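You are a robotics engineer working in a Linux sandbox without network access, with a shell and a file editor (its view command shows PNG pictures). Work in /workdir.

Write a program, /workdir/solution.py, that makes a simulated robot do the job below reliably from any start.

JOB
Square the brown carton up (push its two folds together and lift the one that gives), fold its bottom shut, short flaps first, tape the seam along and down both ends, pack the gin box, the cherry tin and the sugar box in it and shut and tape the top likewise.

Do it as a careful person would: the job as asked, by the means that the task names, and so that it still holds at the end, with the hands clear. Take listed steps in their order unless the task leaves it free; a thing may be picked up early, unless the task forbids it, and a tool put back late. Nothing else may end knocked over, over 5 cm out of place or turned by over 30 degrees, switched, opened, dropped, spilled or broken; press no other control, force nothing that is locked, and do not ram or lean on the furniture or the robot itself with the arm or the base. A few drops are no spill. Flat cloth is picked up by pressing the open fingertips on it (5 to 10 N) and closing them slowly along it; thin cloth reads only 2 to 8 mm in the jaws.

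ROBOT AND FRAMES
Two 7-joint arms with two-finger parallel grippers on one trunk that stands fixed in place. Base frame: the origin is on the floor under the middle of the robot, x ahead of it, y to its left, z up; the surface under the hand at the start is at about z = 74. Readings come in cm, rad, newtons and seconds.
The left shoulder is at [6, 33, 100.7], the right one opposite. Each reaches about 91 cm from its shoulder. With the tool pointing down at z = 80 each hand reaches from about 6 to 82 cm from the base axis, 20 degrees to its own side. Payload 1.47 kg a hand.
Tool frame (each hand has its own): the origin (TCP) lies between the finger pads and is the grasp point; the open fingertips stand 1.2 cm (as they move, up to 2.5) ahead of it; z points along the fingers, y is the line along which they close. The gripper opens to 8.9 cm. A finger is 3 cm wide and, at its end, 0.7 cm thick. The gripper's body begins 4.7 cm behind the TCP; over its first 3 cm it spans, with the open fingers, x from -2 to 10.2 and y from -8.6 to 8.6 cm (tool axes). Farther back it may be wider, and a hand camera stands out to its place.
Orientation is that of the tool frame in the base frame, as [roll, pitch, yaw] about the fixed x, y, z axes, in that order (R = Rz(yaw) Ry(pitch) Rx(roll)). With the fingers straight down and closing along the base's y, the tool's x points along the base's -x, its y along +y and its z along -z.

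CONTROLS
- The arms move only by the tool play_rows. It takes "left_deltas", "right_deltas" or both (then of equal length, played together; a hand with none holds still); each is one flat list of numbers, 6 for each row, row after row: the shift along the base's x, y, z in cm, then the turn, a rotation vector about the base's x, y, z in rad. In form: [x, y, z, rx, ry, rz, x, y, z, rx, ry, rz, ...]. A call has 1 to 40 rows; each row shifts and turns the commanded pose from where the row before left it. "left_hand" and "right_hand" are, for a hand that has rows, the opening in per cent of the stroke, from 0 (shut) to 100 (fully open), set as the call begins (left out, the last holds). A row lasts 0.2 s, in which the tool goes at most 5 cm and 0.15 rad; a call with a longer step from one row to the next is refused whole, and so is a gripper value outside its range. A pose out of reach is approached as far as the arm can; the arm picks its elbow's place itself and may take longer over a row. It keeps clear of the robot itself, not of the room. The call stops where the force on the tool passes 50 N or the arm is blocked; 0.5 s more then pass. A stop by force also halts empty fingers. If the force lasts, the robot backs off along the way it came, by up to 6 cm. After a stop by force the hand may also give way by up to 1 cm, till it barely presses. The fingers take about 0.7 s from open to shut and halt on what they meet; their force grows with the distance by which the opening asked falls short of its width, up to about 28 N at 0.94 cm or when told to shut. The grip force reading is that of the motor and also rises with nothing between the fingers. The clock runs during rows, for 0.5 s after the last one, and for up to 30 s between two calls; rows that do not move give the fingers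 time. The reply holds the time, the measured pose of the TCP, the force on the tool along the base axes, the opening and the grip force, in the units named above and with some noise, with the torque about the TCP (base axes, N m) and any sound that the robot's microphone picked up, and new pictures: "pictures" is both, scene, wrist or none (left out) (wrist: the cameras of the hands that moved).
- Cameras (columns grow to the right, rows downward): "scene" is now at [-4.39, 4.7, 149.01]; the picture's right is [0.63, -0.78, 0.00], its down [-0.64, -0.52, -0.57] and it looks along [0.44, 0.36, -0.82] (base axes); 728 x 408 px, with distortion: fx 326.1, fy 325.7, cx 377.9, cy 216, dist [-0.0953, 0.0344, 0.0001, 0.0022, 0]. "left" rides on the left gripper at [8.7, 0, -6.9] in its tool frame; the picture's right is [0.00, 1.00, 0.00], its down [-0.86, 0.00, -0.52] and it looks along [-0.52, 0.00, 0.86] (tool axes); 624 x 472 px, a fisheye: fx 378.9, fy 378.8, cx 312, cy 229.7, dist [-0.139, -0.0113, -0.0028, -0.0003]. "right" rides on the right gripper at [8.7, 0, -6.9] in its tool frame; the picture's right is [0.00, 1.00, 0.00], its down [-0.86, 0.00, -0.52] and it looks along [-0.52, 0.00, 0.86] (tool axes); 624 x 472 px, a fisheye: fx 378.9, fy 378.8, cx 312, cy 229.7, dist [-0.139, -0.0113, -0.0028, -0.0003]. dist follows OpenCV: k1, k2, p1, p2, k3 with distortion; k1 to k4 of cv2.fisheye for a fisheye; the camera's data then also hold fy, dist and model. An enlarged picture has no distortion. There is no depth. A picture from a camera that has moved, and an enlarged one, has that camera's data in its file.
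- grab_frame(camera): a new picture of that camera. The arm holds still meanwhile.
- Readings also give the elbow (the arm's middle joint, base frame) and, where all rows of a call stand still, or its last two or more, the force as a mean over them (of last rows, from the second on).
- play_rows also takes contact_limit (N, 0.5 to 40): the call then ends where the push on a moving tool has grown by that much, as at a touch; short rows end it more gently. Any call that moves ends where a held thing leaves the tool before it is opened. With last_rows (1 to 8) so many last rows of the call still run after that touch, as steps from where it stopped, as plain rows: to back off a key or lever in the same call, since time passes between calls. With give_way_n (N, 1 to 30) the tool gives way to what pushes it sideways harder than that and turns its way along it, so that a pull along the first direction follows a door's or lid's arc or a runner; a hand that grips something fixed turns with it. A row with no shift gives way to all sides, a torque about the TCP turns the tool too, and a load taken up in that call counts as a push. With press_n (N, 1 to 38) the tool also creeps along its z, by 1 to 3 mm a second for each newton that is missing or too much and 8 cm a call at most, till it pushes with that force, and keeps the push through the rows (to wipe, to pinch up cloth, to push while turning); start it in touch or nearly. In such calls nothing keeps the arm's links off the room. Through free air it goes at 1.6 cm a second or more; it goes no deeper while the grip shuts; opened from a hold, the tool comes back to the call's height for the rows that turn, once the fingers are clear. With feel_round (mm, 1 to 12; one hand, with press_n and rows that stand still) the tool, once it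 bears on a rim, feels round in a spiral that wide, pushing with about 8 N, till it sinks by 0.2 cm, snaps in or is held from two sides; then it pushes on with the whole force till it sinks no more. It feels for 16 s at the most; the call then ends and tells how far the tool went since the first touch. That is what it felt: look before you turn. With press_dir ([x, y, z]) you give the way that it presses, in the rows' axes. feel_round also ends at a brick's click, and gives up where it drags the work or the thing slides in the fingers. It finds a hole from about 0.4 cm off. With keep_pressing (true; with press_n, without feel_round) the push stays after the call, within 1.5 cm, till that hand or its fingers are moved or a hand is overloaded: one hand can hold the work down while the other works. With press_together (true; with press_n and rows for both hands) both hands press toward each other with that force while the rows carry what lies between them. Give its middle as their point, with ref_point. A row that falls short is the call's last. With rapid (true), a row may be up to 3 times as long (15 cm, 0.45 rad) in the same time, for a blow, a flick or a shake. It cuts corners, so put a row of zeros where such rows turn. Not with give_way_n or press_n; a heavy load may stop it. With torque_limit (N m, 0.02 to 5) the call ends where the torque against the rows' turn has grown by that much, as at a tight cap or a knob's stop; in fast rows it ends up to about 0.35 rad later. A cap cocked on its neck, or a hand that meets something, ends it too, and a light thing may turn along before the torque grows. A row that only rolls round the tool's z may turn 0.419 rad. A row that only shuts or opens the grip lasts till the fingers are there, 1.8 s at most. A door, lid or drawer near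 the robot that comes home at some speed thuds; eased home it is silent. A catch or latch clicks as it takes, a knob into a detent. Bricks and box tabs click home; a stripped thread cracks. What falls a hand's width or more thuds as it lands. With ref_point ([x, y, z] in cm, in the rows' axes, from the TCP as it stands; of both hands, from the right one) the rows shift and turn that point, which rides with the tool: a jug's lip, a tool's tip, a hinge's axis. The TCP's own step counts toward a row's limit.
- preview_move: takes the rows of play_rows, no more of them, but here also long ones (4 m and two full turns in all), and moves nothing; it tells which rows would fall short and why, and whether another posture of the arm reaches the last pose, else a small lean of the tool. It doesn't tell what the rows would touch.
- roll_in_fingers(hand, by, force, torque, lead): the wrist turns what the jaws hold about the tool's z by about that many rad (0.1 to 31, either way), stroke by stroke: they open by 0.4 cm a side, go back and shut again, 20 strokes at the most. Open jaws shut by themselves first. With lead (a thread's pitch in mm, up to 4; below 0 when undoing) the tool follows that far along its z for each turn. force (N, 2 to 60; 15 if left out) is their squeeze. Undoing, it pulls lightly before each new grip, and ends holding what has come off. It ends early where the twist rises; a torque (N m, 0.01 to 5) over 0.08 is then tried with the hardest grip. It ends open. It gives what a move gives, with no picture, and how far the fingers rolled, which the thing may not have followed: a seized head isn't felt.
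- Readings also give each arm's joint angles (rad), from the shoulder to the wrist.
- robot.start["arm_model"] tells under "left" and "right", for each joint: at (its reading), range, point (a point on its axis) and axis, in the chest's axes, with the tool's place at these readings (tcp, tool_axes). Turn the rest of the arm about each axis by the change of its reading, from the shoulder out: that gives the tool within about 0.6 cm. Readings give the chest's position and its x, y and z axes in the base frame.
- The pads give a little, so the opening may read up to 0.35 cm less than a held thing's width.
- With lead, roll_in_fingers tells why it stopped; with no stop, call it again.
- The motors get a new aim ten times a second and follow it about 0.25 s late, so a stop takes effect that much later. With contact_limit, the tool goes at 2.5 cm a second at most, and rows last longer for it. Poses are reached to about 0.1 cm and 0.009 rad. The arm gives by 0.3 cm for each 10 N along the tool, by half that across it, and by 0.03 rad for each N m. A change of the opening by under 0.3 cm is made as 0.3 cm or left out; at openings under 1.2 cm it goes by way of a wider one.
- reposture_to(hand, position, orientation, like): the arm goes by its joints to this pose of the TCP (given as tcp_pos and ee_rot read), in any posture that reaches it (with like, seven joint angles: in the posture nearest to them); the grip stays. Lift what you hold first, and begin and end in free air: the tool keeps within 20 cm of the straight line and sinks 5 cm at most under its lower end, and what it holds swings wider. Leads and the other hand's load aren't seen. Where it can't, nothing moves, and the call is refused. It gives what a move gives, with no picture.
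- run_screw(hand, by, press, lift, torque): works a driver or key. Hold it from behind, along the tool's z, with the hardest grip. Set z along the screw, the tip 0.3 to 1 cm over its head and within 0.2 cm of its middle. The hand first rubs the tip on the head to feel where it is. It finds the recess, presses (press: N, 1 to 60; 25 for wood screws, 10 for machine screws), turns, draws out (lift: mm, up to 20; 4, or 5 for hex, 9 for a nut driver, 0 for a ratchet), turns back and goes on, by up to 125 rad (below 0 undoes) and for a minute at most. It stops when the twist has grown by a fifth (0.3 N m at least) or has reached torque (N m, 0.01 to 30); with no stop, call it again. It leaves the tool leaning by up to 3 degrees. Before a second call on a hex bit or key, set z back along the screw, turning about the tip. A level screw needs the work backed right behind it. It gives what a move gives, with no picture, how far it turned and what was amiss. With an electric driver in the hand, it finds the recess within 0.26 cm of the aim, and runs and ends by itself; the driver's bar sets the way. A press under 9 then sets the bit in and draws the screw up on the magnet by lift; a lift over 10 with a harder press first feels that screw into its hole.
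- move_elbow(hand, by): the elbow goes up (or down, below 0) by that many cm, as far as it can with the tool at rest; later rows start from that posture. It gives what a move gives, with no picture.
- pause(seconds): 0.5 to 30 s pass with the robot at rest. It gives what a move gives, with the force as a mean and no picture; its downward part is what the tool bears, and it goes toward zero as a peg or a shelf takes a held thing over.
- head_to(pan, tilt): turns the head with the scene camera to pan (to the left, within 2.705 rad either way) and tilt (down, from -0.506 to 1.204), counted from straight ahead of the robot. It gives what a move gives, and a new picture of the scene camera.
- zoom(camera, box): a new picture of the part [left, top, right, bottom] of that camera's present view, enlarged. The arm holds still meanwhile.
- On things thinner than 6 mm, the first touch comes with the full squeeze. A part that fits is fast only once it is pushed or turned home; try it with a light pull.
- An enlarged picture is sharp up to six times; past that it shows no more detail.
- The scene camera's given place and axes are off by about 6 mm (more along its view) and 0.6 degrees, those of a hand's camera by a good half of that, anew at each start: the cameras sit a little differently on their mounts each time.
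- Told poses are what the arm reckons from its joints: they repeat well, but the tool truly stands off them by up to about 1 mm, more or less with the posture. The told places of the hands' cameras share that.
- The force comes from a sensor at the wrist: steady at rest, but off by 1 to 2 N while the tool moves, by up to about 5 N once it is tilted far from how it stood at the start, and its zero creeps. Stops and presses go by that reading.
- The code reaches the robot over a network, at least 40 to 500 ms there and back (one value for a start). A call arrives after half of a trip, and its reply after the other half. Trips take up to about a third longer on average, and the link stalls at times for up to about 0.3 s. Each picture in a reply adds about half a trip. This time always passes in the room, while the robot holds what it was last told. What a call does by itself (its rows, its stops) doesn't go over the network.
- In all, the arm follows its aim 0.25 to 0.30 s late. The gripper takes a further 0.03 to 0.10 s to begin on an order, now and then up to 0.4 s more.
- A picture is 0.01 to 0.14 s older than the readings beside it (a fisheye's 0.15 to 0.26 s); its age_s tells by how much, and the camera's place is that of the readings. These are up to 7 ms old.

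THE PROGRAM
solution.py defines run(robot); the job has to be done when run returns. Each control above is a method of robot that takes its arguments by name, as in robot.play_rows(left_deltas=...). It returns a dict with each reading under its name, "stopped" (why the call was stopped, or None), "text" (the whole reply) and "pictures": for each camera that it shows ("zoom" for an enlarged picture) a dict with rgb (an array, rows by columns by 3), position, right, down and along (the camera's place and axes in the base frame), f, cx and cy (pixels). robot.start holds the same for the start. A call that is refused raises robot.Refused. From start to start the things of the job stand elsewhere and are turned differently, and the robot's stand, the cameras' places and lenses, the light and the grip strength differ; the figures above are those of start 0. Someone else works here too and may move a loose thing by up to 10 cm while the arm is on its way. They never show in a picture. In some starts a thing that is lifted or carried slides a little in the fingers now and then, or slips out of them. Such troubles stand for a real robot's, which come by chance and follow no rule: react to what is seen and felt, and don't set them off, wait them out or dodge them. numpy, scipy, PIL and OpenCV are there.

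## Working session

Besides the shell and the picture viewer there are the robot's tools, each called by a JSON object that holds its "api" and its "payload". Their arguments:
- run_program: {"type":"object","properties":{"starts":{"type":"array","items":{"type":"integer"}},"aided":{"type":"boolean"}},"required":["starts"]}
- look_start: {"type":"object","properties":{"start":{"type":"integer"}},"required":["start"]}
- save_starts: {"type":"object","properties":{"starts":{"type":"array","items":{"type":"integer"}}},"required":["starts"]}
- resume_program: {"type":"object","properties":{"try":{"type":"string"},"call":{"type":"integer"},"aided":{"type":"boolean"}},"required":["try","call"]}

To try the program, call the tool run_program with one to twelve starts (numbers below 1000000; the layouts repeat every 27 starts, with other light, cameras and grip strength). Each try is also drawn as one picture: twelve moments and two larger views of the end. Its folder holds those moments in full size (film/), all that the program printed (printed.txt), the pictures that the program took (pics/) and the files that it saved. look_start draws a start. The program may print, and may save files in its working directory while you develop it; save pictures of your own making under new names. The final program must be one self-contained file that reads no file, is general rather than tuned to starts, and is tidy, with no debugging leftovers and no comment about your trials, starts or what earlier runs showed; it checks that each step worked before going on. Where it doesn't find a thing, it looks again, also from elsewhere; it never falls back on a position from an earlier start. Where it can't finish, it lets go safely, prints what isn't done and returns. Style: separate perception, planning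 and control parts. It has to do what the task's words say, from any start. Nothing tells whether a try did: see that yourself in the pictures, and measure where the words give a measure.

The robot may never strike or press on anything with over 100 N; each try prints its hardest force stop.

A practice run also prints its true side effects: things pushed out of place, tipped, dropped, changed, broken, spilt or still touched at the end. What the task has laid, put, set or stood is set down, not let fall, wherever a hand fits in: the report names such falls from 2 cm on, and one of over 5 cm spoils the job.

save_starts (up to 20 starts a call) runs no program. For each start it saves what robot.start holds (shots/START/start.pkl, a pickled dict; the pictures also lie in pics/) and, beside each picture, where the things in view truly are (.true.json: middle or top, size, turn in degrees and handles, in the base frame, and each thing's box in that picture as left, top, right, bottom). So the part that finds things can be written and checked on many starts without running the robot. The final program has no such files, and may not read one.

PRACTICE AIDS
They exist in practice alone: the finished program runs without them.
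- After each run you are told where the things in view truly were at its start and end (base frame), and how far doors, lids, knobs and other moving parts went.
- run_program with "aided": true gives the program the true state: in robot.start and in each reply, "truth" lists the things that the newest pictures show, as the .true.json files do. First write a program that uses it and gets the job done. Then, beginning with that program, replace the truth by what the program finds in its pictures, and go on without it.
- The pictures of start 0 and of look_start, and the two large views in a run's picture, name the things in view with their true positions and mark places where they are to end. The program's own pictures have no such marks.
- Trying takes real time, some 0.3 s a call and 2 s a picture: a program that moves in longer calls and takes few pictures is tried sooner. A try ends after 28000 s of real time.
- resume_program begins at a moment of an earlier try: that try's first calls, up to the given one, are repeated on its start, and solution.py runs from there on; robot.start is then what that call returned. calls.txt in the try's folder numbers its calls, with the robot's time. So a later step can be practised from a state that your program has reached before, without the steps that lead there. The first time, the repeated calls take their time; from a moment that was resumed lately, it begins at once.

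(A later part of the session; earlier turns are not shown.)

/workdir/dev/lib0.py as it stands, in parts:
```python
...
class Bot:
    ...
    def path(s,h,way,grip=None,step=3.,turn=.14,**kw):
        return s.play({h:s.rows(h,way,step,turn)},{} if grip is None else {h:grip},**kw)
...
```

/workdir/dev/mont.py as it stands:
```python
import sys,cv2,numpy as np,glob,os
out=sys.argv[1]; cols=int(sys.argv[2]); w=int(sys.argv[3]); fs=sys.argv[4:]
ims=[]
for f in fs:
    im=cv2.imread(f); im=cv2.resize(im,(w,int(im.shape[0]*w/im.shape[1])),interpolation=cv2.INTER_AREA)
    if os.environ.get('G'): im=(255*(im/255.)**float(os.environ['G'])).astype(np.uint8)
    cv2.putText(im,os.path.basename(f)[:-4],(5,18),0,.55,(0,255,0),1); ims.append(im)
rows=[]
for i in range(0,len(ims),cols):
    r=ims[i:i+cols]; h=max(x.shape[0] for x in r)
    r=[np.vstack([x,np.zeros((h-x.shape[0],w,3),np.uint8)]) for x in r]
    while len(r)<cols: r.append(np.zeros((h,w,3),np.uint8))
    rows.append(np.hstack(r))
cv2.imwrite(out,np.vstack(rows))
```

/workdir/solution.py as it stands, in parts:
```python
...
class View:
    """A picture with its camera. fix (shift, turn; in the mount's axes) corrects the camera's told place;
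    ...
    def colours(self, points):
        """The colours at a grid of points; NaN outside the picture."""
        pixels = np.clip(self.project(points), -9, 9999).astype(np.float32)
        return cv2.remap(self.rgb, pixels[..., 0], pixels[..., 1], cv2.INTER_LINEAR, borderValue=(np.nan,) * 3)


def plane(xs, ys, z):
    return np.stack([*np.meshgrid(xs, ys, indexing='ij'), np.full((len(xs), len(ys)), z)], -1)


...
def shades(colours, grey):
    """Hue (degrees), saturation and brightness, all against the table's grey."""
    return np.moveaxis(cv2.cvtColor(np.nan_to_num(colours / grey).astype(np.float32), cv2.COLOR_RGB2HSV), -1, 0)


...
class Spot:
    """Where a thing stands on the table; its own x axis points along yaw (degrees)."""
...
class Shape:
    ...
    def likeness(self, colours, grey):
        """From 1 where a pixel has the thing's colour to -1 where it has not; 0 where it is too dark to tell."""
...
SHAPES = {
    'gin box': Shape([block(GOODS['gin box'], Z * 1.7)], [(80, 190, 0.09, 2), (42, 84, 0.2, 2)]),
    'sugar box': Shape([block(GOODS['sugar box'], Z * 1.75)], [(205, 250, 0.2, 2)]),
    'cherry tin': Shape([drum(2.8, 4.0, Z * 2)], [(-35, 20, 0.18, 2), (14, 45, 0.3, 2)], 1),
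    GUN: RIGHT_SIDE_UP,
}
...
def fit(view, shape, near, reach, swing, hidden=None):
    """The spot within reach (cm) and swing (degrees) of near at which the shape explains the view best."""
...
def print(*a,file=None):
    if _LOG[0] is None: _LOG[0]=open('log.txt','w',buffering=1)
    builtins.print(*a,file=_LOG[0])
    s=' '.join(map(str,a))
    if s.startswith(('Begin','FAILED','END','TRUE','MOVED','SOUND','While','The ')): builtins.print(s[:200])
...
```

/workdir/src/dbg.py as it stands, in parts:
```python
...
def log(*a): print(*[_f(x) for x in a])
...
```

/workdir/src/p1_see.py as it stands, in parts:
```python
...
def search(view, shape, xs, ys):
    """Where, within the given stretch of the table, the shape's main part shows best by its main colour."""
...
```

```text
start 34: the program ran to its end; ended at 505 s after 270 calls; force stops 0; side effects: none; picture: runs/067_start34/film.png
truly, at the start (base frame, cm): gin box middle [80.5, 38.7, 75.7], turned 42.0 degrees; brown carton inside top [57.3, 11.0, 82.3], turned -90.0 degrees; cherry tin middle [67.5, 36.5, 76.0], turned 156.0 degrees; sugar box middle [49.1, 28.2, 75.7], turned 99.0 degrees; brown carton back bottom flap middle [52.7, -5.0, 75.1], turned to 0.0 degrees (shut 90.0, open 0.0); brown carton back wall middle [61.8, -5.0, 75.1], turned to 178.0 degrees (shut 90.0, open 0.0); brown carton front bottom flap middle [52.7, 11.0, 74.2], turned to 0.0 degrees (shut 90.0, open 0.0); brown carton left bottom flap middle [53.1, 15.0, 74.8], turned to 0.0 degrees (shut 90.0, open 0.0); brown carton back top flap middle [70.9, -5.0, 75.1], turned to 0.0 degrees (shut 90.0, open 0.0); brown carton left wall middle [61.8, 15.0, 74.8], turned to 2.0 degrees (shut 90.0, open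 0.0); red tape gun middle [66.7, -26.8, 76.9], turned -2.0 degrees; brown carton front top flap middle [70.9, 11.0, 74.2], turned to 0.0 degrees (shut 90.0, open 0.0); brown carton left top flap middle [70.5, 15.0, 74.8], turned to 0.0 degrees (shut 90.0, open 0.0)
truly, at the end (base frame, cm): brown carton middle [52.3, -3.7, 79.2], turned 179.0 degrees; gin box middle [80.8, 33.1, 75.7], turned 43.0 degrees; cherry tin middle [67.5, 36.5, 76.0], turned 156.0 degrees; sugar box middle [49.1, 28.2, 75.7], turned 99.0 degrees; brown carton left top flap middle [64.4, 4.3, 88.0], turned to -0.0 degrees (shut 90.0, open 0.0); brown carton back top flap middle [52.1, 12.7, 88.4], turned to -0.3 degrees (shut 90.0, open 0.0); brown carton left wall middle [64.4, 4.3, 79.2], turned to 87.7 degrees (shut 90.0, open 0.0); brown carton back wall middle [52.1, 12.7, 79.2], turned to 92.3 degrees (shut 90.0, open 0.0); leaflet middle [101.2, 3.0, 87.3], turned -90.0 degrees
truly, parts that move: brown carton back bottom flap turns from 90 (shut) to 0 (open) degrees: 0 at the start, 0 to 90.3 on the way, 90.1 at the end; brown carton back wall turns from 90 (shut) to 0 (open) degrees: 178 at the start, 45 to 178 on the way, 92.3 at the end; brown carton front bottom flap turns from 90 (shut) to 0 (open) degrees: 0 at the start, -0.2 to 90.3 on the way, 90.2 at the end; brown carton left bottom flap turns from 90 (shut) to 0 (open) degrees: 0 at the start, 0 to 148.2 on the way, 89.9 at the end; brown carton back top flap turns from 90 (shut) to 0 (open) degrees: 0 at the start, -0.3 to 2.4 on the way, -0.3 at the end; brown carton left wall turns from 90 (shut) to 0 (open) degrees: 2 at the start, 2 to 135 on the way, 87.7 at the end; brown carton front top flap turns from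 90 (shut) to 0 (open) degrees: 0 at the start, -1.4 to 1.5 on the way, 1.5 at the end; brown carton left top flap turns from 90 (shut) to 0 (open) degrees: 0 at the start, -0.1 to 0 on the way, -0 at the end
TRUE MOVE 240 gin box [80.5 38.7 75.7] [80.7 33.2 75.7] 44.0 0
Beginning a step anew: there was nothing to press on.
Beginning a step anew: the left arm has no posture for its next move.
Beginning a step anew: the left arm has no posture for its next move.
Beginning a step anew: the left arm has no posture for its next move.
Beginning a step anew: the left arm has no posture for its next move.
Beginning a step anew: the left arm has no posture for its next move.
FAILED in 10 pack gin box
END after 10 pack gin box call 270 real 733

start 35: the program ran to its end; ended at 550 s after 278 calls; force stops 1, the hardest at 50 N; side effects: none; picture: runs/067_start35/film.png
truly, at the start (base frame, cm): brown carton middle [60.0, 9.6, 74.2], turned -77.0 degrees; gin box middle [80.4, 40.0, 75.7], turned -167.0 degrees; brown carton inside top [55.7, 8.6, 82.3], turned -77.0 degrees; cherry tin middle [60.0, 41.6, 76.0], turned -78.0 degrees; sugar box middle [55.6, 29.9, 75.7], turned -20.0 degrees; brown carton back bottom flap middle [54.8, -8.1, 75.1], turned to 0.0 degrees (shut 90.0, open 0.0); brown carton front bottom flap middle [51.1, 7.5, 74.2], turned to 0.0 degrees (shut 90.0, open 0.0); brown carton left bottom flap middle [50.6, 11.5, 74.8], turned to 0.0 degrees (shut 90.0, open 0.0); brown carton back wall middle [63.7, -6.0, 75.1], turned to 178.0 degrees (shut 90.0, open 0.0); brown carton left wall middle [59.1, 13.5, 74.8], turned to 2.0 degrees (shut 90.0, open 0.0); brown carton left top flap middle [67.6, 15.5, 74.8],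 turned to 0.0 degrees (shut 90.0, open 0.0); brown carton back top flap middle [72.5, -3.9, 75.1], turned to 0.0 degrees (shut 90.0, open 0.0); brown carton front top flap middle [68.9, 11.7, 74.2], turned to 0.0 degrees (shut 90.0, open 0.0); red tape gun middle [67.2, -24.7, 76.9], turned -9.0 degrees
truly, at the end (base frame, cm): brown carton middle [57.3, -3.7, 79.2], turned 179.0 degrees; gin box middle [75.1, 31.5, 75.7], turned -164.0 degrees; cherry tin middle [60.0, 41.6, 76.0], turned -78.0 degrees; sugar box middle [55.6, 29.9, 75.7], turned -20.0 degrees; brown carton back top flap middle [56.9, 12.6, 88.4], turned to 0.3 degrees (shut 90.0, open 0.0); brown carton left top flap middle [69.3, 4.3, 88.0], turned to 0.1 degrees (shut 90.0, open 0.0); brown carton back wall middle [56.9, 12.7, 79.2], turned to 92.4 degrees (shut 90.0, open 0.0); brown carton left wall middle [69.3, 4.3, 79.2], turned to 87.6 degrees (shut 90.0, open 0.0)
truly, parts that move: brown carton back bottom flap turns from 90 (shut) to 0 (open) degrees: 0 at the start, 0 to 90.3 on the way, 90.2 at the end; brown carton front bottom flap turns from 90 (shut) to 0 (open) degrees: 0 at the start, -0.2 to 90.3 on the way, 90.2 at the end; brown carton left bottom flap turns from 90 (shut) to 0 (open) degrees: 0 at the start, 0 to 148.6 on the way, 89.9 at the end; brown carton back wall turns from 90 (shut) to 0 (open) degrees: 178 at the start, 45 to 178 on the way, 92.4 at the end; brown carton left wall turns from 90 (shut) to 0 (open) degrees: 2 at the start, 2 to 135 on the way, 87.6 at the end; brown carton left top flap turns from 90 (shut) to 0 (open) degrees: 0 at the start, 0 to 0.1 on the way, 0.1 at the end; brown carton back top flap turns from 90 (shut) to 0 (open)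 degrees: 0 at the start, 0 to 1.5 on the way, 0.3 at the end; brown carton front top flap turns from 90 (shut) to 0 (open) degrees: 0 at the start, -1 to 1.5 on the way, 1.5 at the end
Beginning a step anew: a move did not get to its end: stopped in row 17 (right hand): the force on the tool passed its limit at 50 N (the readings are from after the stop); the commanded pose is now t
TRUE MOVE 248 gin box [80.4 40.  75.7] [75.1 31.5 75.7] -164.0 0
Beginning a step anew: there was nothing to press on.
Beginning a step anew: the left arm has no posture for its next move.
Beginning a step anew: the left arm has no posture for its next move.
Beginning a step anew: the left arm has no posture for its next move.
Beginning a step anew: the left arm has no posture for its next move.
Beginning a step anew: the left arm has no posture for its next move.
FAILED in 10 pack gin box
END after 10 pack gin box call 278 real 777

start 36: the program ran to its end; ended at 1190 s after 628 calls; force stops 0; side effects: none; picture: runs/067_start36/film.png
truly, at the start (base frame, cm): gin box middle [65.4, 31.1, 75.7], turned -21.0 degrees; brown carton inside top [59.9, 10.3, 82.3], turned -100.0 degrees; cherry tin middle [55.7, 41.2, 76.0], turned -155.0 degrees; sugar box middle [51.5, 30.5, 75.7], turned 89.0 degrees; brown carton back bottom flap middle [52.4, -4.5, 75.1], turned to 0.0 degrees (shut 90.0, open 0.0); brown carton back wall middle [61.4, -6.2, 75.1], turned to 178.0 degrees (shut 90.0, open 0.0); brown carton front bottom flap middle [55.3, 11.2, 74.2], turned to 0.0 degrees (shut 90.0, open 0.0); brown carton left bottom flap middle [56.4, 15.1, 74.8], turned to 0.0 degrees (shut 90.0, open 0.0); brown carton left wall middle [65.0, 13.5, 74.8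], turned to 2.0 degrees (shut 90.0, open 0.0); brown carton back top flap middle [70.3, -7.8, 75.1], turned to 0.0 degrees (shut 90.0, open 0.0); brown carton front top flap middle [73.2, 7.9, 74.2], turned to 0.0 degrees (shut 90.0, open 0.0); brown carton left top flap middle [73.6, 11.9, 74.8], turned to 0.0 degrees (shut 90.0, open 0.0); red tape gun middle [73.2, -27.5, 76.9], turned 5.0 degrees
truly, at the end (base frame, cm): brown carton middle [54.2, 12.0, 79.2], turned -3.0 degrees; gin box middle [55.1, 4.4, 76.4], turned -50.0 degrees; brown carton inside top [53.8, 3.8, 74.8], turned -3.0 degrees; cherry tin middle [62.3, 5.6, 76.7], turned 128.0 degrees; sugar box middle [47.5, 1.1, 76.5], turned -138.0 degrees
truly, parts that move: brown carton back bottom flap turns from 90 (shut) to 0 (open) degrees: 0 at the start, 0 to 90.3 on the way, 90 at the end; brown carton back wall turns from 90 (shut) to 0 (open) degrees: 178 at the start, 45 to 178 on the way, 91 at the end; brown carton front bottom flap turns from 90 (shut) to 0 (open) degrees: 0 at the start, -0.2 to 90.3 on the way, 90 at the end; brown carton left bottom flap turns from 90 (shut) to 0 (open) degrees: 0 at the start, 0 to 150 on the way, 89.7 at the end; brown carton left wall turns from 90 (shut) to 0 (open) degrees: 2 at the start, 2 to 135 on the way, 89 at the end; brown carton back top flap turns from 90 (shut) to 0 (open) degrees: 0 at the start, -0.9 to 90.3 on the way, 90.1 at the end; brown carton front top flap turns from 90 (shut) to 0 (open) degrees: 0 at the start, 0 to 90.3 on the way, 90.2 at the end; brown carton left top flap turns from 90 (shut) to 0 (open) degrees: 0 at the start, 0 to 122.5 on the way, 89.9 at the end
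Beginning a step anew: the strip is not all there.
Beginning a step anew: the strip is not all there.
END after 20 park call 628 real 1752

start 37: the program ran to its end; ended at 1134 s after 603 calls; force stops 0; side effects: none; picture: runs/067_start37/film.png
truly, at the start (base frame, cm): gin box middle [68.8, 40.5, 75.7], turned -85.0 degrees; brown carton inside top [52.3, 16.0, 82.3], turned -90.0 degrees; cherry tin middle [53.2, 38.8, 76.0], turned -162.0 degrees; sugar box middle [77.9, 41.8, 75.7], turned -80.0 degrees; brown carton back bottom flap middle [47.7, 0.0, 75.1], turned to 0.0 degrees (shut 90.0, open 0.0); brown carton back wall middle [56.8, 0.0, 75.1], turned to 178.0 degrees (shut 90.0, open 0.0); brown carton front bottom flap middle [47.7, 16.0, 74.2], turned to 0.0 degrees (shut 90.0, open 0.0); brown carton left bottom flap middle [48.1, 20.0, 74.8], turned to 0.0 degrees (shut 90.0, open 0.0); brown carton back top flap middle [65.9, 0.0, 75.1], turned to 0.0 degrees (shut 90.0, open 0.0); brown carton left wall middle [56.8, 20.0, 74.8], turned to 2.0 degrees (shut 90.0, open 0.0); brown carton front top flap middle [65.9, 16.0, 74.2], turned to 0.0 degrees (shut 90.0, open 0.0); brown carton left top flap middle [65.5, 20.0, 74.8], turned to 0.0 degrees (shut 90.0, open 0.0); red tape gun middle [61.7, -21.8, 76.9], turned -2.0 degrees
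truly, at the end (base frame, cm): brown carton middle [49.7, 13.9, 79.2], turned 2.0 degrees; gin box middle [51.0, 6.5, 76.4], turned -46.0 degrees; brown carton inside top [49.9, 5.7, 74.8], turned 2.0 degrees; cherry tin middle [58.3, 8.4, 76.7], turned 114.0 degrees; sugar box middle [43.7, 3.0, 76.5], turned 45.0 degrees
truly, parts that move: brown carton back bottom flap turns from 90 (shut) to 0 (open) degrees: 0 at the start, 0 to 90.3 on the way, 90 at the end; brown carton back wall turns from 90 (shut) to 0 (open) degrees: 178 at the start, 45 to 178 on the way, 91.1 at the end; brown carton front bottom flap turns from 90 (shut) to 0 (open) degrees: 0 at the start, -0.1 to 90.3 on the way, 90 at the end; brown carton left bottom flap turns from 90 (shut) to 0 (open) degrees: 0 at the start, 0 to 151.5 on the way, 89.7 at the end; brown carton back top flap turns from 90 (shut) to 0 (open) degrees: 0 at the start, -0.4 to 90.3 on the way, 90.2 at the end; brown carton left wall turns from 90 (shut) to 0 (open) degrees: 2 at the start, 2 to 135 on the way, 88.9 at the end; brown carton front top flap turns from 90 (shut) to 0 (open) degrees: 0 at the start, 0 to 90.3 on the way, 90.2 at the end; brown carton left top flap turns from 90 (shut) to 0 (open) degrees: 0 at the start, 0 to 124.7 on the way, 89.9 at the end
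Beginning a step anew: the strip is not all there.
SOUND 337 heard: thud
Beginning a step anew: a move did not get to its end: stopped (left hand): the held thing left the tool; the commanded pose is now the measured one.
SOUND 373 heard: thud
Beginning a step anew: a move did not get to its end: stopped in row 8 (left hand): the held thing left the tool; the commanded pose is now the measured one.
SOUND 391 heard: thud
Beginning a step anew: a move did not get to its end: stopped (left hand): the held thing left the tool; the commanded pose is now the measured one.
END after 20 park call 603 real 1579

start 38: the program ran to its end; ended at 818 s after 434 calls; force stops 0; side effects: none; picture: runs/067_start38/film.png
truly, at the start (base frame, cm): gin box middle [68.6, 40.5, 75.7], turned -122.0 degrees; brown carton inside top [56.7, 18.9, 82.3], turned -96.0 degrees; cherry tin middle [55.1, 38.0, 76.0], turned 75.0 degrees; sugar box middle [43.1, 39.7, 75.7], turned 179.0 degrees; brown carton back bottom flap middle [50.3, 3.6, 75.1], turned to 0.0 degrees (shut 90.0, open 0.0); brown carton right bottom flap middle [50.2, -0.5, 74.5], turned to -0.0 degrees (shut 90.0, open 0.0); brown carton back wall middle [59.3, 2.5, 75.1], turned to 178.0 degrees (shut 90.0, open 0.0); brown carton front bottom flap middle [52.0, 19.4, 74.2], turned to 0.0 degrees (shut 90.0, open 0.0); brown carton back top flap middle [68.4, 1.5, 75.1], turned to 0.0 degrees (shut 90.0, open 0.0); brown carton left bottom flap middle [52.9, 23.4, 74.8], turned to 0.0 degrees (shut 90.0, open 0.0); brown carton left wall middle [61.5, 22.4, 74.8], turned to 2.0 degrees (shut 90.0, open 0.0); brown carton front top flap middle [70.2, 17.4, 74.2], turned to 0.0 degrees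 (shut 90.0, open 0.0); brown carton left top flap middle [70.2, 21.4, 74.8], turned to 0.0 degrees (shut 90.0, open 0.0); red tape gun middle [68.1, -22.9, 76.9], turned -6.0 degrees
truly, at the end (base frame, cm): brown carton middle [49.8, 13.9, 79.2], turned 1.0 degrees; gin box middle [49.3, 5.0, 76.4], turned 135.0 degrees; brown carton inside top [50.0, 5.8, 74.8], turned 1.0 degrees; cherry tin middle [42.8, 3.1, 76.7], turned -177.0 degrees; sugar box middle [56.7, 8.6, 76.5], turned 47.0 degrees
truly, parts that move: brown carton back bottom flap turns from 90 (shut) to 0 (open) degrees: 0 at the start, 0 to 90.3 on the way, 90 at the end; brown carton right bottom flap turns from 90 (shut) to 0 (open) degrees: -0 at the start, -0 to 151.9 on the way, 89.7 at the end; brown carton back wall turns from 90 (shut) to 0 (open) degrees: 178 at the start, 45 to 178 on the way, 91.1 at the end; brown carton front bottom flap turns from 90 (shut) to 0 (open) degrees: 0 at the start, -0.1 to 90.3 on the way, 90 at the end; brown carton back top flap turns from 90 (shut) to 0 (open) degrees: 0 at the start, -0.1 to 90.3 on the way, 90.2 at the end; brown carton left bottom flap turns from 90 (shut) to 0 (open) degrees: 0 at the start, 0 to 152 on the way, 89.7 at the end; brown carton left wall turns from 90 (shut) to 0 (open) degrees: 2 at the start, 2 to 135 on the way, 88.9 at the end; brown carton front top flap turns from 90 (shut) to 0 (open) degrees: 0 at the start, 0 to 90.3 on the way, 90.2 at the end
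END after 20 park call 434 real 1184
```

```bash
cd /workdir; grep -n "== 10" -A22 runs/067_start27/log.txt | cut -c1-200; head -12 runs/067_start27/log.txt | cut -c1-200; ls runs/067_start27/pics | wc -l;  ls runs/067_start27/pics | grep png | sed -n 40,60p
```

```text
117:== 10 pack gin box call 217 t 391.8
118-carton (45.7 18.0 -1.4) -> (45.7 18.0 -1.3) q0.98 h0.00 k1.00 err -0.31 -0.17 z79.2 yaw -1.3
119-grasp gin box None
120-drag gin box (53.4 53.3 -88.7) (53.8 48.2 -88.7)
121-choose [ 1.73  1.73 -1.58 -6.2   4.98]
122-sight gin box (53.4 53.3 -88.7) (53.4 46.3 -89.1) 0.87 0.52
123-find gin box (53.4 53.3 -88.7) 0.97 False False
124-grasp gin box None
125-drag gin box (53.4 53.3 -88.7) (53.8 48.2 -88.7)
126-choose [ 1.76  1.76 -1.25 -5.88  5.01]
127-sight gin box (53.4 53.3 -88.7) (53.4 46.3 -89.0) 0.86 0.5
128-find gin box (53.4 53.3 -88.4) 0.97 False False
129-grasp gin box None
130-drag gin box (53.4 53.3 -88.4) (53.8 48.2 -88.4)
131-choose [ 1.76  1.76 -1.24 -5.77  5.01]
132-sight gin box (53.4 53.3 -88.4) (53.4 46.3 -89.4) 0.88 0.52
133-find gin box (53.4 53.3 -88.6) 0.97 False False
134-grasp gin box None
135-drag gin box (53.4 53.3 -88.6) (53.8 48.2 -88.6)
136-choose [ 1.73  1.73 -1.25 -6.12  4.98]
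137-sight gin box (53.4 53.3 -88.6) (53.5 46.3 -88.9) 0.87 0.51
138-find gin box (53.4 53.3 -88.7) 0.97 False False
139-grasp gin box None
== 0 survey call 0 t 0.0
sightings 15
room 27.75 60.25 (77.5 20.8 3.0) fix [-0.06  0.07  0.22  0.01  0.    0.  ] [ 0.17  0.13  0.2  -0.    0.    0.  ] [ 0.03  0.19  0.06 -0.    0.    0.  ]
  gin box (53.4 53.3 -88.7) err -0.07 0.04 0.32
  sugar box (62.5 52.1 -66.4) err 0.07 -0.01 -0.43
  cherry tin (39.4 45.8 -0.0) err -0.27 -0.07 -0.02
carton (42.0 15.7 20.2) -> (42.0 15.7 20.2) None err -0.37 -0.19 yaw 0.2
== 1 square call 23 t 37.6
flat (42.0 15.7 20.2) (46.0 15.7 0.0)
choose [6.17]
carton (42.0 15.7 20.2) -> (42.0 15.8 20.2) q1.00 h0.02 k1.00 err -0.33 -0.11 yaw 0.2
drag t 54.7 | l [37.3, 29.09, 77.34] F[-3.9, 0.4, 6.7] w0.0 | r [44.85, 1.46, 77.71] F[-1.2, -0.7, 5.3] w0.0
356
169_right.png
190_scene.png
191_right.png
206_right.png
213_zoom.png
214_zoom.png
219_right.png
224_right.png
225_zoom.png
230_zoom.png
238_zoom.png
245_zoom.png
252_zoom.png
256_zoom.png
259_left.png
261_zoom.png
264_left.png
266_zoom.png
270_left.png
272_zoom.png
275_left.png
```

```bash
cd /workdir; grep -n "== 10" -A52 runs/067_start34/log.txt | cut -c1-220 | grep -v "~~~\|\^\^"; grep -n "== 10" -A22 runs/067_start35/log.txt | cut -c1-220 | grep -v "~~~\|\^\^"
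```

```text
121:== 10 pack gin box call 232 t 445.9
122-carton (51.8 4.7 -0.6) -> (51.8 4.7 -0.2) q0.96 h0.00 k1.00 
123-grasp gin box None
124-drag gin box (80.7 38.7 39.9) (74.0 28.5 39.9)
125-choose [2.65 2.65 0.32 0.57 5.82]
126-sight gin box (80.7 38.7 39.9) (80.4 38.8 42.1) 0.9 0.0
127-TRUE MOVE 240 gin box [80.5 38.7 75.7] [80.7 33.2 75.7] 44.0 0
128-Beginning a step anew: there was nothing to press on.
129-Traceback (most recent call last):
130-  File "solution.py", line 1371, in drag
131-    self.press(ways, -Z, force, 2.0, zero)
133-  File "solution.py", line 1364, in press
134-    raise Trouble('there was nothing to press on')
135-<run_path>.Trouble: there was nothing to press on
136-
137-TROUBLE t 475.8 | l [80.39, 39.3, 78.58] F[0.2, 0.1, 0.5] w0.0 | r [23.02, -32.96, 115.95] F[1.0, 0.2, -0.6] w4.97
138-  # TROUBLE bB=90 bW=92 lB=90 lW=88 | ([52.3, -3.7, 79.2], 179.0, 90)
139-swing left -16.6 [-0.18 -0.94  0.09  2.18  0.08  1.91 -0.36] 1
140-Beginning a step anew: the left arm has no posture for its next move.
141-Traceback (most recent call last):
142-  File "solution.py", line 1484, in swing
143-    self.hands.swing(hand, way, self.obstacles())
145-  File "solution.py", line 1405, in swing
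146-    raise Trouble(f'the {hand} arm has no posture for its next move')
147-<run_path>.Trouble: the left arm has no posture for its next move
148-
149-TROUBLE t 487.0 | l [80.25, 39.25, 95.57] F[0.0, 0.1, 0.2] w2.0 | r [23.02, -32.96, 115.95] F[0.8, 0.0, -0.5] w4.97
150-  # TROUBLE bW=92 lW=88 | ([52.3, -3.7, 79.2], 179.0, 90)
151-swing left -16.58 [-0.18 -0.94  0.09  2.18  0.08  1.91 -0.36] 1
152-Beginning a step anew: the left arm has no posture for its next move.
153-Traceback (most recent call last):
154-  File "solution.py", line 1484, in swing
155-    self.hands.swing(hand, way, self.obstacles())
157-  File "solution.py", line 1405, in swing
158-    raise Trouble(f'the {hand} arm has no posture for its next move')
159-<run_path>.Trouble: the left arm has no posture for its next move
160-
161-TROUBLE t 490.3 | l [80.25, 39.26, 95.57] F[0.0, 0.1, 0.2] w2.0 | r [23.02, -32.96, 115.95] F[0.9, 0.0, -0.6] w4.97
162-  # TROUBLE bW=92 lW=88 | ([52.3, -3.7, 79.2], 179.0, 90)
163-swing left -16.58 [-0.18 -0.94  0.09  2.18  0.08  1.91 -0.36] 1
164-Beginning a step anew: the left arm has no posture for its next move.
165-Traceback (most recent call last):
166-  File "solution.py", line 1484, in swing
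167-    self.hands.swing(hand, way, self.obstacles())
169-  File "solution.py", line 1405, in swing
170-    raise Trouble(f'the {hand} arm has no posture for its next move')
171-<run_path>.Trouble: the left arm has no posture for its next move
172-
173-TROUBLE t 493.6 | l [80.25, 39.26, 95.56] F[-0.1, 0.1, 0.4] w2.0 | r [23.02, -32.96, 115.95] F[0.8, 0.0, -0.6] w4.97
133:== 10 pack gin box call 240 t 487.4
134-carton (56.7 4.7 -0.1) -> (56.8 4.6 0.2) q0.95 h0.00 k1.00 
135-grasp gin box None
136-drag gin box (80.4 40.1 13.5) (73.0 36.5 13.5)
137-choose [ 0.5   0.5  -3.99  0.16  4.5 ]
138-sight gin box (80.4 40.1 13.5) (80.2 40.1 13.1) 0.79 0.0
139-TRUE MOVE 248 gin box [80.4 40.  75.7] [75.1 31.5 75.7] -164.0 0
140-Beginning a step anew: there was nothing to press on.
141-Traceback (most recent call last):
142-  File "solution.py", line 1371, in drag
143-    self.press(ways, -Z, force, 2.0, zero)
145-  File "solution.py", line 1364, in press
146-    raise Trouble('there was nothing to press on')
147-<run_path>.Trouble: there was nothing to press on
148-
149-TROUBLE t 519.6 | l [80.21, 40.63, 78.72] F[-0.7, 0.5, -0.5] w0.0 | r [23.03, -33.0, 116.01] F[0.4, 1.1, 0.2] w4.98
150-  # TROUBLE bB=90 bW=92 lB=90 lW=88 | ([57.3, -3.7, 79.2], 179.0, 90)
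151-swing left -16.76 [-0.18 -0.94  0.09  2.18  0.08  1.91 -0.36] 1
152-Beginning a step anew: the left arm has no posture for its next move.
153-Traceback (most recent call last):
154-  File "solution.py", line 1484, in swing
155-    self.hands.swing(hand, way, self.obstacles())
```

```bash
cd /workdir; python3 dev/mont.py /tmp/m.png 2 624 runs/067_start27/pics/259_left.png runs/067_start27/pics/261_zoom.png; cat runs/067_start27/pics/259_left.json | head -c 600
```

```text
{"position": [51.84, 40.96, 91.94], "right": [-0.9853, 0.0002, -0.1704], "down": [-0.1359, 0.6027, 0.7863], "along": [0.1029, 0.798, -0.5939], "f": 378.9, "cx": 312.0, "cy": 229.7, "fy": 378.8, "dist": [-0.139, -0.0113, -0.0028, -0.0003], "model": "fisheye", "age_s": 0.213}
```

View /tmp/m.png

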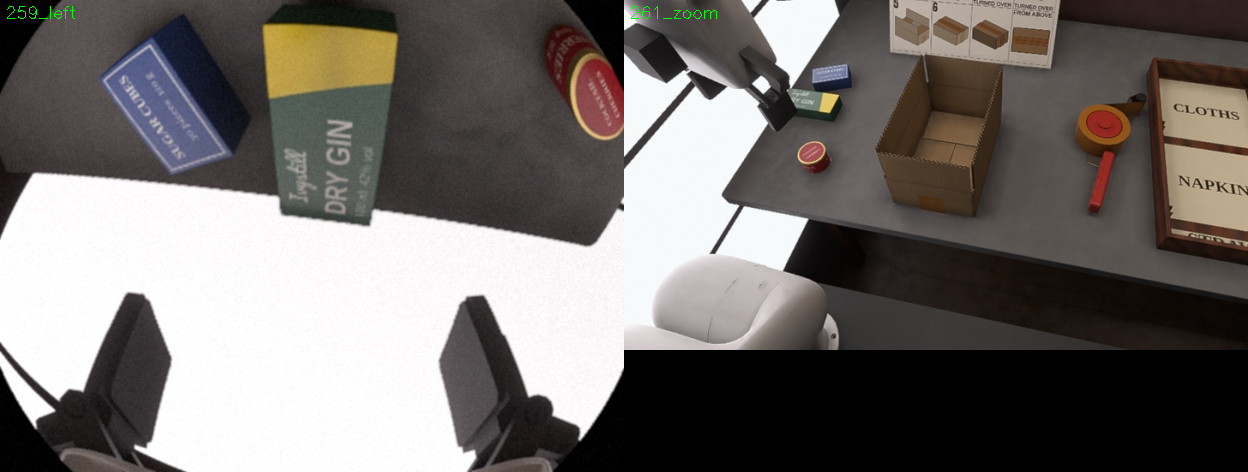

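```bash
cd /workdir; cat > /tmp/t1.py <<'EOF'
import sys,json; sys.path.insert(0,'/workdir')
import numpy as np, cv2
from PIL import Image
import solution as S
def load(p):
    d=json.load(open(p+'.json')); d['rgb']=np.array(Image.open(p+'.png').convert('RGB')); return d
if __name__=='__main__':
    v=S.View(load('runs/067_start27/pics/259_left'),front=27.75)
    print(v.grey)
    for ys in ((-35,44),(-35,58)):
        c=v.colours(S.plane(np.arange(40,85,.5),np.arange(*ys,.5),74)).reshape(-1,3); c=c[np.isfinite(c[:,0])]; k=c[(c.min(1) > 0.72 * c.max(1)) & (c.max(1) > 40) & (c.max(1) < 215)]
        print(len(c),len(k),np.median(k,0) if len(k) else None)
    for p in ((53.4,55,77.4),(53.4,52,77.4),(53.4,48,77.4),(47,52,74)):
        c=v.colours(np.array([[p]],float)); print(p,c,S.shades(c,v.grey).ravel(),S.SHAPES['gin box'].likeness(c,v.grey))
    m=S.fit(v,S.SHAPES['gin box'],S.Spot(53.4,53.3,-88.7),3,12); print(m.spot,m.quality,m.hidden)
EOF
python3 /tmp/t1.py
```

```text
[110. 110. 110.]
24 22 [74.1  66.29 65.46]
2265 1820 [77.73 71.54 70.28]
(53.4, 55, 77.4) [[[ 95.75 100.51  96.73]]] [132.4    0.05   0.91] [[-0.95]]
(53.4, 52, 77.4) [[[81.34 89.46 84.67]]] [144.58   0.09   0.81] [[0.02]]
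(53.4, 48, 77.4) [[[174.07 147.06  75.1 ]]] [43.62  0.57  1.58] [[0.41]]
(47, 52, 74) [[[70.33 66.78 66.  ]]] [10.74  0.06  0.64] [[-1.]]
Spot(x=np.float64(53.673775186192884), y=np.float64(46.13855409970523), yaw=np.float64(-88.97154200884255)) 0.8736474259662937 0.5059185226704493
```

```bash
cd /workdir; grep -n "== 6" -A95 runs/067_start28/log.txt | cut -c1-200 | grep -v "~~~\|\^\^\|Traceback\|raise \|run_path\|  #"| head -70; ls runs/067_start28/pics | grep png | tail -42 | tr '\n' ' '
```

```text
52:== 6 tape call 103 t 217.2
53-carton (50.6 6.0 0.8) -> (50.7 6.3 0.9) q0.93 h0.00 k0.99 err 0.26 0.16 z87.1 yaw 2.0
54-sight tape gun (52.9 -25.8 0.1) (52.8 -26.0 0.3) 0.95 0.05
55-gripped t 247.6 | l [23.05, 32.02, 115.97] F[-0.4, 0.2, 0.3] w0.0 | r [57.17, -26.0, 76.88] F[-0.1, -1.5, 2.0] w2.21
56-SOUND 124 heard: thud
57-STOP stopped in row 5 (right hand): the held thing left the tool; the commanded pose is now the measured one
58-at t 253.3 | l [23.06, 32.02, 115.97] F[-0.1, 0.3, 0.0] w0.0 | r [54.88, -21.33, 102.67] F[-0.3, -0.1, 0.1] w0.0
59-Beginning a step anew: a move did not get to its end: stopped in row 5 (right hand): the held thing left the tool; the commanded pose is now the measured one.
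61-  File "solution.py", line 1952, in carry_gun
62-    self.hands.move(dict(right=way[:1]), step=2.5, turn_step=0.1)
64-  File "solution.py", line 1328, in move
67-
68-TROUBLE t 253.3 | l [23.06, 32.02, 115.97] F[-0.1, 0.3, 0.0] w0.0 | r [54.88, -21.33, 102.67] F[-0.3, -0.1, 0.1] w0.0
70-carton (50.7 6.3 0.9) -> (50.8 6.3 1.0) q0.93 h0.00 k1.00 err 0.33 0.20 z87.1 yaw 2.1
71-sight tape gun (52.8 -26.0 0.3) (50.3 -27.7 -36.1) 0.65 0.08
72-sight tape gun (50.3 -27.7 -36.1) (50.3 -28.0 -27.3) 0.62 0.04
73-find tape gun (50.6 -27.7 -2.9) 0.74 True False
74-choose [2.98]
75-choose [8.04]
76-move gun (50.6 -27.7 -2.9) (54.7 -30.8 30.0) (-1, 45, 0)
77-STOP stopped in row 2 (right hand): the force on the tool changed by as much as was asked; the commanded pose now lies on the row's line, as far along as the tool got
78-at t 292.2 | l [23.05, 32.02, 115.97] F[-0.5, 0.0, 0.1] w2.01 | r [54.16, -27.83, 77.4] F[-0.9, 1.8, 1.6] w5.51
79-Beginning a step anew: the handle is not between the fingers.
81-  File "solution.py", line 1885, in move_gun
82-    self.grip_gun(loose_load(stance, gun, hands.aim['right']))
84-  File "solution.py", line 1913, in grip_gun
87-
88-TROUBLE t 296.2 | l [23.05, 32.02, 115.97] F[-0.4, 0.1, 0.0] w2.01 | r [54.12, -27.92, 77.37] F[-0.3, 0.2, 0.2] w5.51
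90-carton (50.8 6.3 1.0) -> (50.8 6.3 0.9) q0.93 h0.00 k1.00 err 0.31 0.16 z87.1 yaw 2.0
91-sight tape gun (50.6 -27.7 -2.9) (49.7 -28.2 -27.2) 0.53 0.05
92-find tape gun (50.4 -28.0 -2.8) 0.88 True False
93-choose [3.06]
94-choose [8.04]
95-move gun (50.4 -28.0 -2.8) (54.7 -30.8 30.0) (-1, 45, 0)
96-STOP stopped in row 2 (right hand): the force on the tool changed by as much as was asked; the commanded pose now lies on the row's line, as far along as the tool got
97-at t 334.7 | l [23.05, 32.03, 115.97] F[-0.7, 0.2, -0.1] w2.01 | r [53.02, -28.08, 78.34] F[-0.5, 1.3, -0.9] w5.54
98-Beginning a step anew: something is in the way of a hand.
100-  File "solution.py", line 1884, in move_gun
101-    hands.ease(take['down'], 4, slack=1.0)
103-  File "solution.py", line 1343, in ease
106-
107-TROUBLE t 334.7 | l [23.05, 32.03, 115.97] F[-0.7, 0.2, -0.1] w2.01 | r [53.02, -28.08, 78.34] F[-0.5, 1.3, -0.9] w5.54
109-carton (50.8 6.3 0.9) -> (50.8 6.3 0.9) q0.93 h0.00 k1.00 err 0.32 0.14 z87.1 yaw 1.9
110-sight tape gun (50.4 -28.0 -2.8) (50.4 -28.7 -27.5) 0.58 0.04
111-find tape gun (50.9 -28.3 -2.6) 0.86 True False
112-choose [3.1]
113-choose [8.04]
114-move gun (50.9 -28.3 -2.6) (54.7 -30.8 30.0) (-1, 45, 0)
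115-STOP stopped in row 2 (right hand): the force on the tool changed by as much as was asked; the commanded pose now lies on the row's line, as far along as the tool got
116-at t 372.9 | l [23.04, 32.02, 115.97] F[-0.2, 0.2, -0.4] w2.01 | r [53.15, -28.37, 78.82] F[-0.3, -0.3, -0.1] w5.51
117-Beginning a step anew: something is in the way of a hand.
119-  File "solution.py", line 1884, in move_gun
120-    hands.ease(take['down'], 4, slack=1.0)
122-  File "solution.py", line 1343, in ease
125-
126-TROUBLE t 372.9 | l [23.04, 32.02, 115.97] F[-0.2, 0.2, -0.4] w2.01 | r [53.15, -28.37, 78.82] F[-0.3, -0.3, -0.1] w5.51
128-carton (50.8 6.3 0.9) -> (50.7 6.3 0.9) q0.93 h0.00 k1.00 err 0.25 0.16 z87.1 yaw 1.9
129-sight tape gun (50.9 -28.3 -2.6) (50.9 -28.8 -28.4) 0.6 0.04
130-find tape gun (51.4 -28.4 -2.6) 0.84 True False
131-choose [3.12]
132-choose [8.04]
133-move gun (51.4 -28.4 -2.6) (54.7 -30.8 30.0) (-1, 45, 0)
134-STOP stopped in row 2 (right hand): the force on the tool changed by as much as was asked; the commanded pose now lies on the row's line, as far along as the tool got
135-at t 412.3 | l [23.04, 32.02, 115.97] F[-0.4, 0.0, -0.5] w2.01 | r [54.56, -28.54, 77.76] F[-0.3, 0.3, 0.0] w5.51
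136-Beginning a step anew: something is in the way of a hand.
138-  File "solution.py", line 1884, in move_gun
139-    hands.ease(take['down'], 4, slack=1.0)
141-  File "solution.py", line 1343, in ease
144-
145-TROUBLE t 412.3 | l [23.04, 32.02, 115.97] F[-0.4, 0.0, -0.5] w2.01 | r [54.56, -28.54, 77.76] F[-0.3, 0.3, 0.0] w5.51
069_scene.png 071_scene.png 075_zoom.png 076_zoom.png 082_zoom.png 092_zoom.png 096_zoom.png 100_scene.png 104_zoom.png 110_zoom.png 118_zoom.png 121_zoom.png 125_scene.png 132_zoom.png 135_right.png 148_right.png 153_scene.png 159_zoom.png 163_right.png 166_right.png 168_zoom.png 176_scene.png 180_zoom.png 184_right.png 186_zoom.png 192_scene.png 196_zoom.png 200_right.png 202_zoom.png 207_scene.png 211_zoom.png 215_right.png 217_zoom.png 222_scene.png 226_zoom.png 230_right.png 232_zoom.png 237_scene.png 241_zoom.png 244_right.png 247_zoom.png 252_scene.png 
```

```bash
cd /workdir; grep -n "== 19" -A75 runs/067_start33/log.txt | cut -c1-200 | grep -v "~~~\|\^\^\|Traceback\|raise \|run_path\|  #"| head -50; head -4 runs/067_start33/log.txt; ls runs/067_start33/pics | grep png | tail -32 | tr '\n' ' '
```

```text
293:== 19 return_gun call 499 t 893.6
294-SOUND 500 heard: thud
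295-STOP stopped in row 5 (right hand): the held thing left the tool; the commanded pose is now the measured one
296-at t 895.9 | l [23.01, 31.99, 115.98] F[0.3, -0.6, 0.2] w0.0 | r [48.29, -9.2, 107.11] F[-0.4, 0.8, 1.1] w0.0
297-Beginning a step anew: a move did not get to its end: stopped in row 5 (right hand): the held thing left the tool; the commanded pose is now the measured one.
299-  File "solution.py", line 2027, in put_gun_back
300-    hands.move(plan_tape(self.shape, self.spot)['slanted'], step=2.5, turn_step=0.1)
302-  File "solution.py", line 1328, in move
305-
306-TROUBLE t 895.9 | l [23.01, 31.99, 115.98] F[0.3, -0.6, 0.2] w0.0 | r [48.29, -9.2, 107.11] F[-0.4, 0.8, 1.1] w0.0
308-sight tape gun (49.5 -31.1 11.6) (51.3 -29.7 -0.4) 0.0 1.0
309-find tape gun (53.1 6.5 -5.7) 0.47 False False
310-find tape gun (68.3 -67.4 -55.2) 0.0 False False
311-find tape gun (71.4 12.5 -70.2) 0.9 True False
312-choose [-99. -99. -99. -99.]
313-choose [7.78]
314-move gun (71.4 12.5 -70.2) (51.0 -30.1 0.0) (-1, 0, 0)
315-swing right -99.0 None 1
316-Beginning a step anew: the right arm has no posture for its next move.
318-  File "solution.py", line 1484, in swing
319-    self.hands.swing(hand, way, self.obstacles())
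321-  File "solution.py", line 1405, in swing
324-
325-TROUBLE t 914.0 | l [23.02, 31.97, 115.99] F[0.3, -0.5, 0.2] w2.01 | r [50.4, 5.53, 103.01] F[0.0, -0.1, 0.1] w8.87
327-sight tape gun (71.4 12.5 -70.2) (68.5 11.7 -82.2) 0.0 1.0
328-find tape gun (56.3 7.6 -16.0) 0.62 False True
329-choose [-99.]
330-choose [3.61]
331-move gun (56.3 7.6 -16.0) (51.0 -30.1 0.0) (1, 45, 0)
332-swing right -99.0 None 1
333-Beginning a step anew: the right arm has no posture for its next move.
335-  File "solution.py", line 1484, in swing
336-    self.hands.swing(hand, way, self.obstacles())
338-  File "solution.py", line 1405, in swing
341-
342-TROUBLE t 919.7 | l [23.0, 31.99, 115.99] F[0.3, -0.6, 0.3] w2.01 | r [22.96, -32.99, 116.02] F[-0.5, -0.1, 0.6] w8.87
344-sight tape gun (56.3 7.6 -16.0) (53.5 6.8 -28.0) 0.0 1.0
345-find tape gun (41.2 5.0 0.9) 0.85 False True
346-choose [7.46]
347-choose [3.61]
348-move gun (41.2 5.0 0.9) (51.0 -30.1 0.0) (1, 45, 0)
349-swing right -0.1 [ 1.73  0.95 -0.92  1.06 -0.24  1.79 -0.35] 1
350-The posture was refused right [ 0.04 -0.94 -0.02  2.18 -0.01  1.9  -0.24] [ 1.73  0.95 -0.92  1.06 -0.24  1.79 -0.35]
351-Beginning a step anew: a move was refused: it found no way there; nothing moved.
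358-Refused: it found no way there; nothing moved
359-
360-During handling of the above exception, another exception occurred:
== 0 survey call 0 t 0.0
sightings 16
room 33.0 46.5 (80.8 -4.5 2.0) fix [ 0.19 -0.25  1.41  0.    0.    0.01] [ 0.23  0.18 -0.12 -0.    0.   -0.  ] [-0.13  0.09  0.04 -0.   -0.    0.  ]
  gin box (60.2 31.2 -1.7) err 0.24 0.15 0.29
470_right.png 483_right.png 489_right.png 491_zoom.png 499_scene.png 501_right.png 524_scene.png 525_right.png 538_right.png 544_zoom.png 545_zoom.png 547_scene.png 553_right.png 554_zoom.png 557_right.png 560_right.png 561_scene.png 565_right.png 566_zoom.png 567_scene.png 570_right.png 571_zoom.png 574_scene.png 577_right.png 578_zoom.png 581_scene.png 584_right.png 585_zoom.png 589_scene.png 593_right.png 594_zoom.png 597_scene.png 
```

```bash
cd /workdir; python3 dev/mont.py /tmp/m.png 3 520 runs/067_start28/pics/163_right.png runs/067_start28/pics/168_zoom.png runs/067_start28/pics/184_right.png runs/067_start33/pics/554_zoom.png runs/067_start33/pics/560_right.png runs/067_start33/pics/594_zoom.png
```

```text
(no output)
```

View /tmp/m.png

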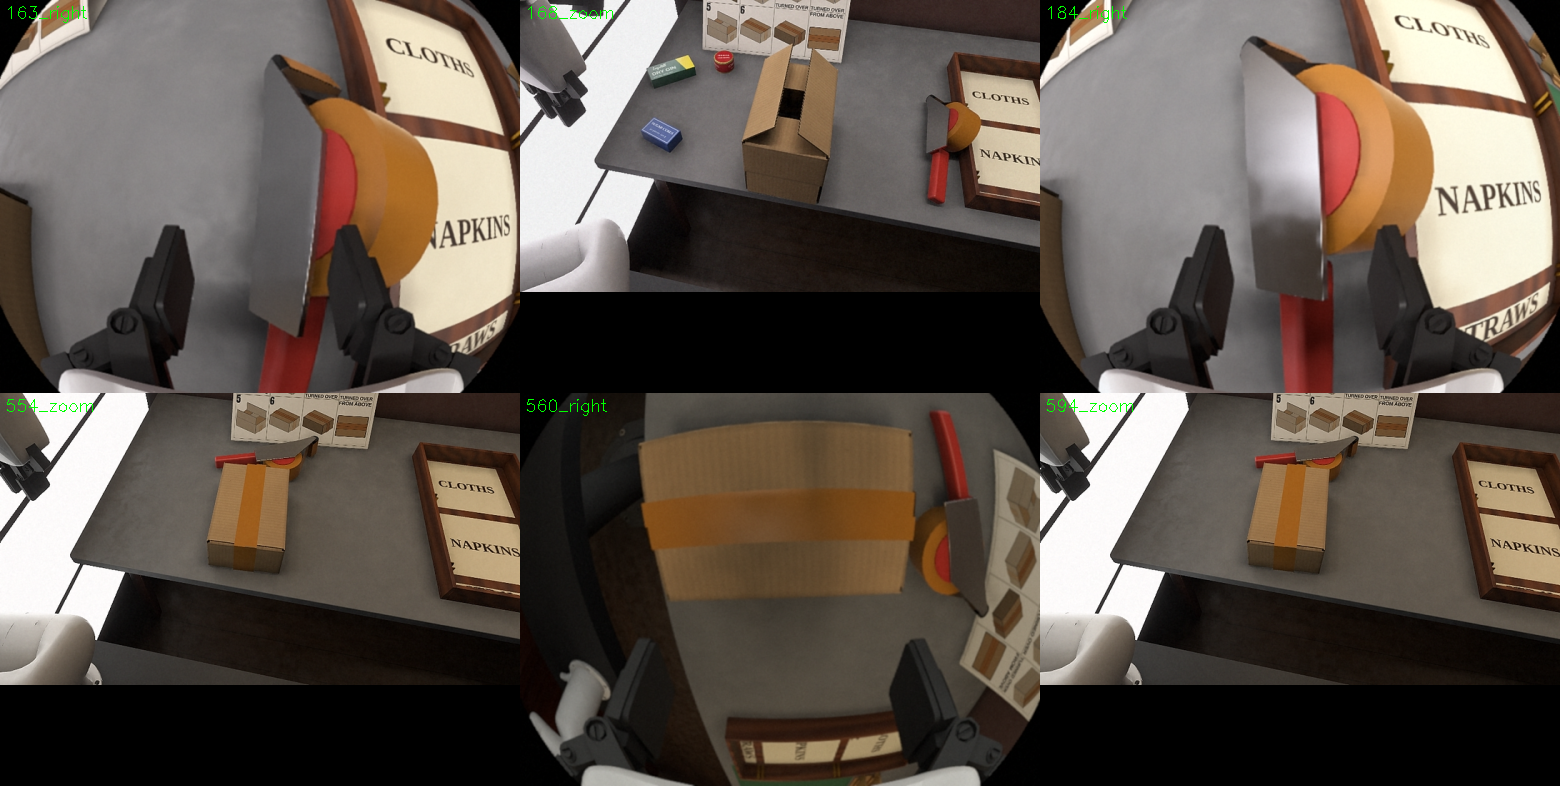

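```bash
cd /workdir; python3 - <<'EOF'
import glob,re
for f in sorted(glob.glob('runs/0[3-9]*_start*/log.txt')):
    L=open(f).read().split('\n'); step=''
    for i,l in enumerate(L):
        if l.startswith('=='): step=l.split()[1]+' '+l.split()[2]
        if l.startswith('STOP') and 'right hand): the held thing left' in l and ('tape' in step or 'gun' in step):
            at=re.search(r't (\S+) \|.*\| r (\[.*?\])',L[i+1]); fn=[re.search(r'in (\w+)$',x).group(1) for x in L[i+2:i+7] if x.startswith('  File')]
            code=[x.strip()[:50] for x in L[i+2:i+7] if x.startswith('    ') and 'move' in x][:1]
            res=[x[:60] for x in L[i+2:i+30] if x.startswith('find ') or (x.startswith('sight') and float(x.split()[-2])>.75)][:1]
            print(f.split('/')[1],step,l[13:22],at and at.groups(),fn[:1],code,res)
EOF
```

```text
Traceback (most recent call last):
  File "<stdin>", line 9, in <module>
ValueError: could not convert string to float: '4.7)'
```

```bash
cd /workdir; cat > dev/slips.py <<'EOF'
import glob,re,sys
n=0
for f in sorted(glob.glob('runs/0[4-9]*_start*/log.txt')):
    L=open(f).read().split('\n'); step=''
    n+=sum(l.startswith('weights') for l in L)
    for i,l in enumerate(L):
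        if l.startswith('=='): step=l.split()[1]+' '+l.split()[2]
        if l.startswith('STOP') and 'right hand): the held thing left' in l and ('tape' in step or 'gun' in step):
            at=re.search(r'\| r (\[.*?\])',L[i+1]); fn=[re.search(r'in (\w+)$',x).group(1) for x in L[i+2:i+7] if x.startswith('  File')]
            code=[x.strip()[11:40] for x in L[i+2:i+7] if x.startswith('    ') and 'move' in x][:1]
            res=[x[:60] for x in L[i+2:i+30] if x.startswith('find ')][:1] or [x[:66] for x in L[i+2:i+30] if x.startswith('sight')][:1]
            print(f.split('/')[1],step[:6],l[13:22],at and at.group(1),*fn[:1],*code,*res)
print(n,'tapings')
EOF
python3 dev/slips.py
```

```text
052_start19 6 tape in row 5  [57.43, -19.9, 103.16] carry_gun move(dict(right=way[:1]), ste sight tape gun (55.8 -22.7 -10.8) (57.4 -21.2 4.7) 0.91
055_start11 18 tap in row 8  [56.15, -17.86, 102.03] carry_gun move(dict(right=way[:1]), ste sight tape gun (58.9 -23.9 -5.0) (51.1 -18.5 -14.8) 0.6
055_start11 18 tap in row 2  [30.52, 5.13, 93.98] run move(dict(right=[mark.pressin find tape gun (41.5 3.9 -17.7) 0.04
057_start0 18 tap in row 8  [47.63, -10.18, 101.97] carry_gun move(dict(right=way[:1]), ste find tape gun (48.5 4.8 2.4) 0.0
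057_start4 7 retu in row 15 [56.5, -20.38, 101.8] carry_gun move(dict(right=way[:1]), ste find tape gun (51.4 7.3 -9.5) 0.5
058_start24 6 tape in row 8  [53.49, -22.34, 92.13] take_gun plan['up'], step=2.5) find tape gun (46.6 -24.5 -6.7) 0.92
058_start24 6 tape in row 10 [51.07, -25.05, 97.49] take_gun plan['up'], step=2.5) find tape gun (42.3 -23.8 -12.6) 0.93
058_start24 18 tap in row 16 [54.07, -22.16, 98.62] put_gun_back
058_start26 18 tap in row 6  [51.98, -23.04, 88.04] put_gun_back plan['over'], step=2.5) sight tape gun (47.5 -22.9 -2.2) (46.1 -23.7 -18.8) 0.77 0.07Traceback (most recent call last):
  File "/workdir/dev/slips.py", line 7, in <module>
    if l.startswith('=='): step=l.split()[1]+' '+l.split()[2]
                                                 ~~~~~~~~~^^^
IndexError: list index out of range
```

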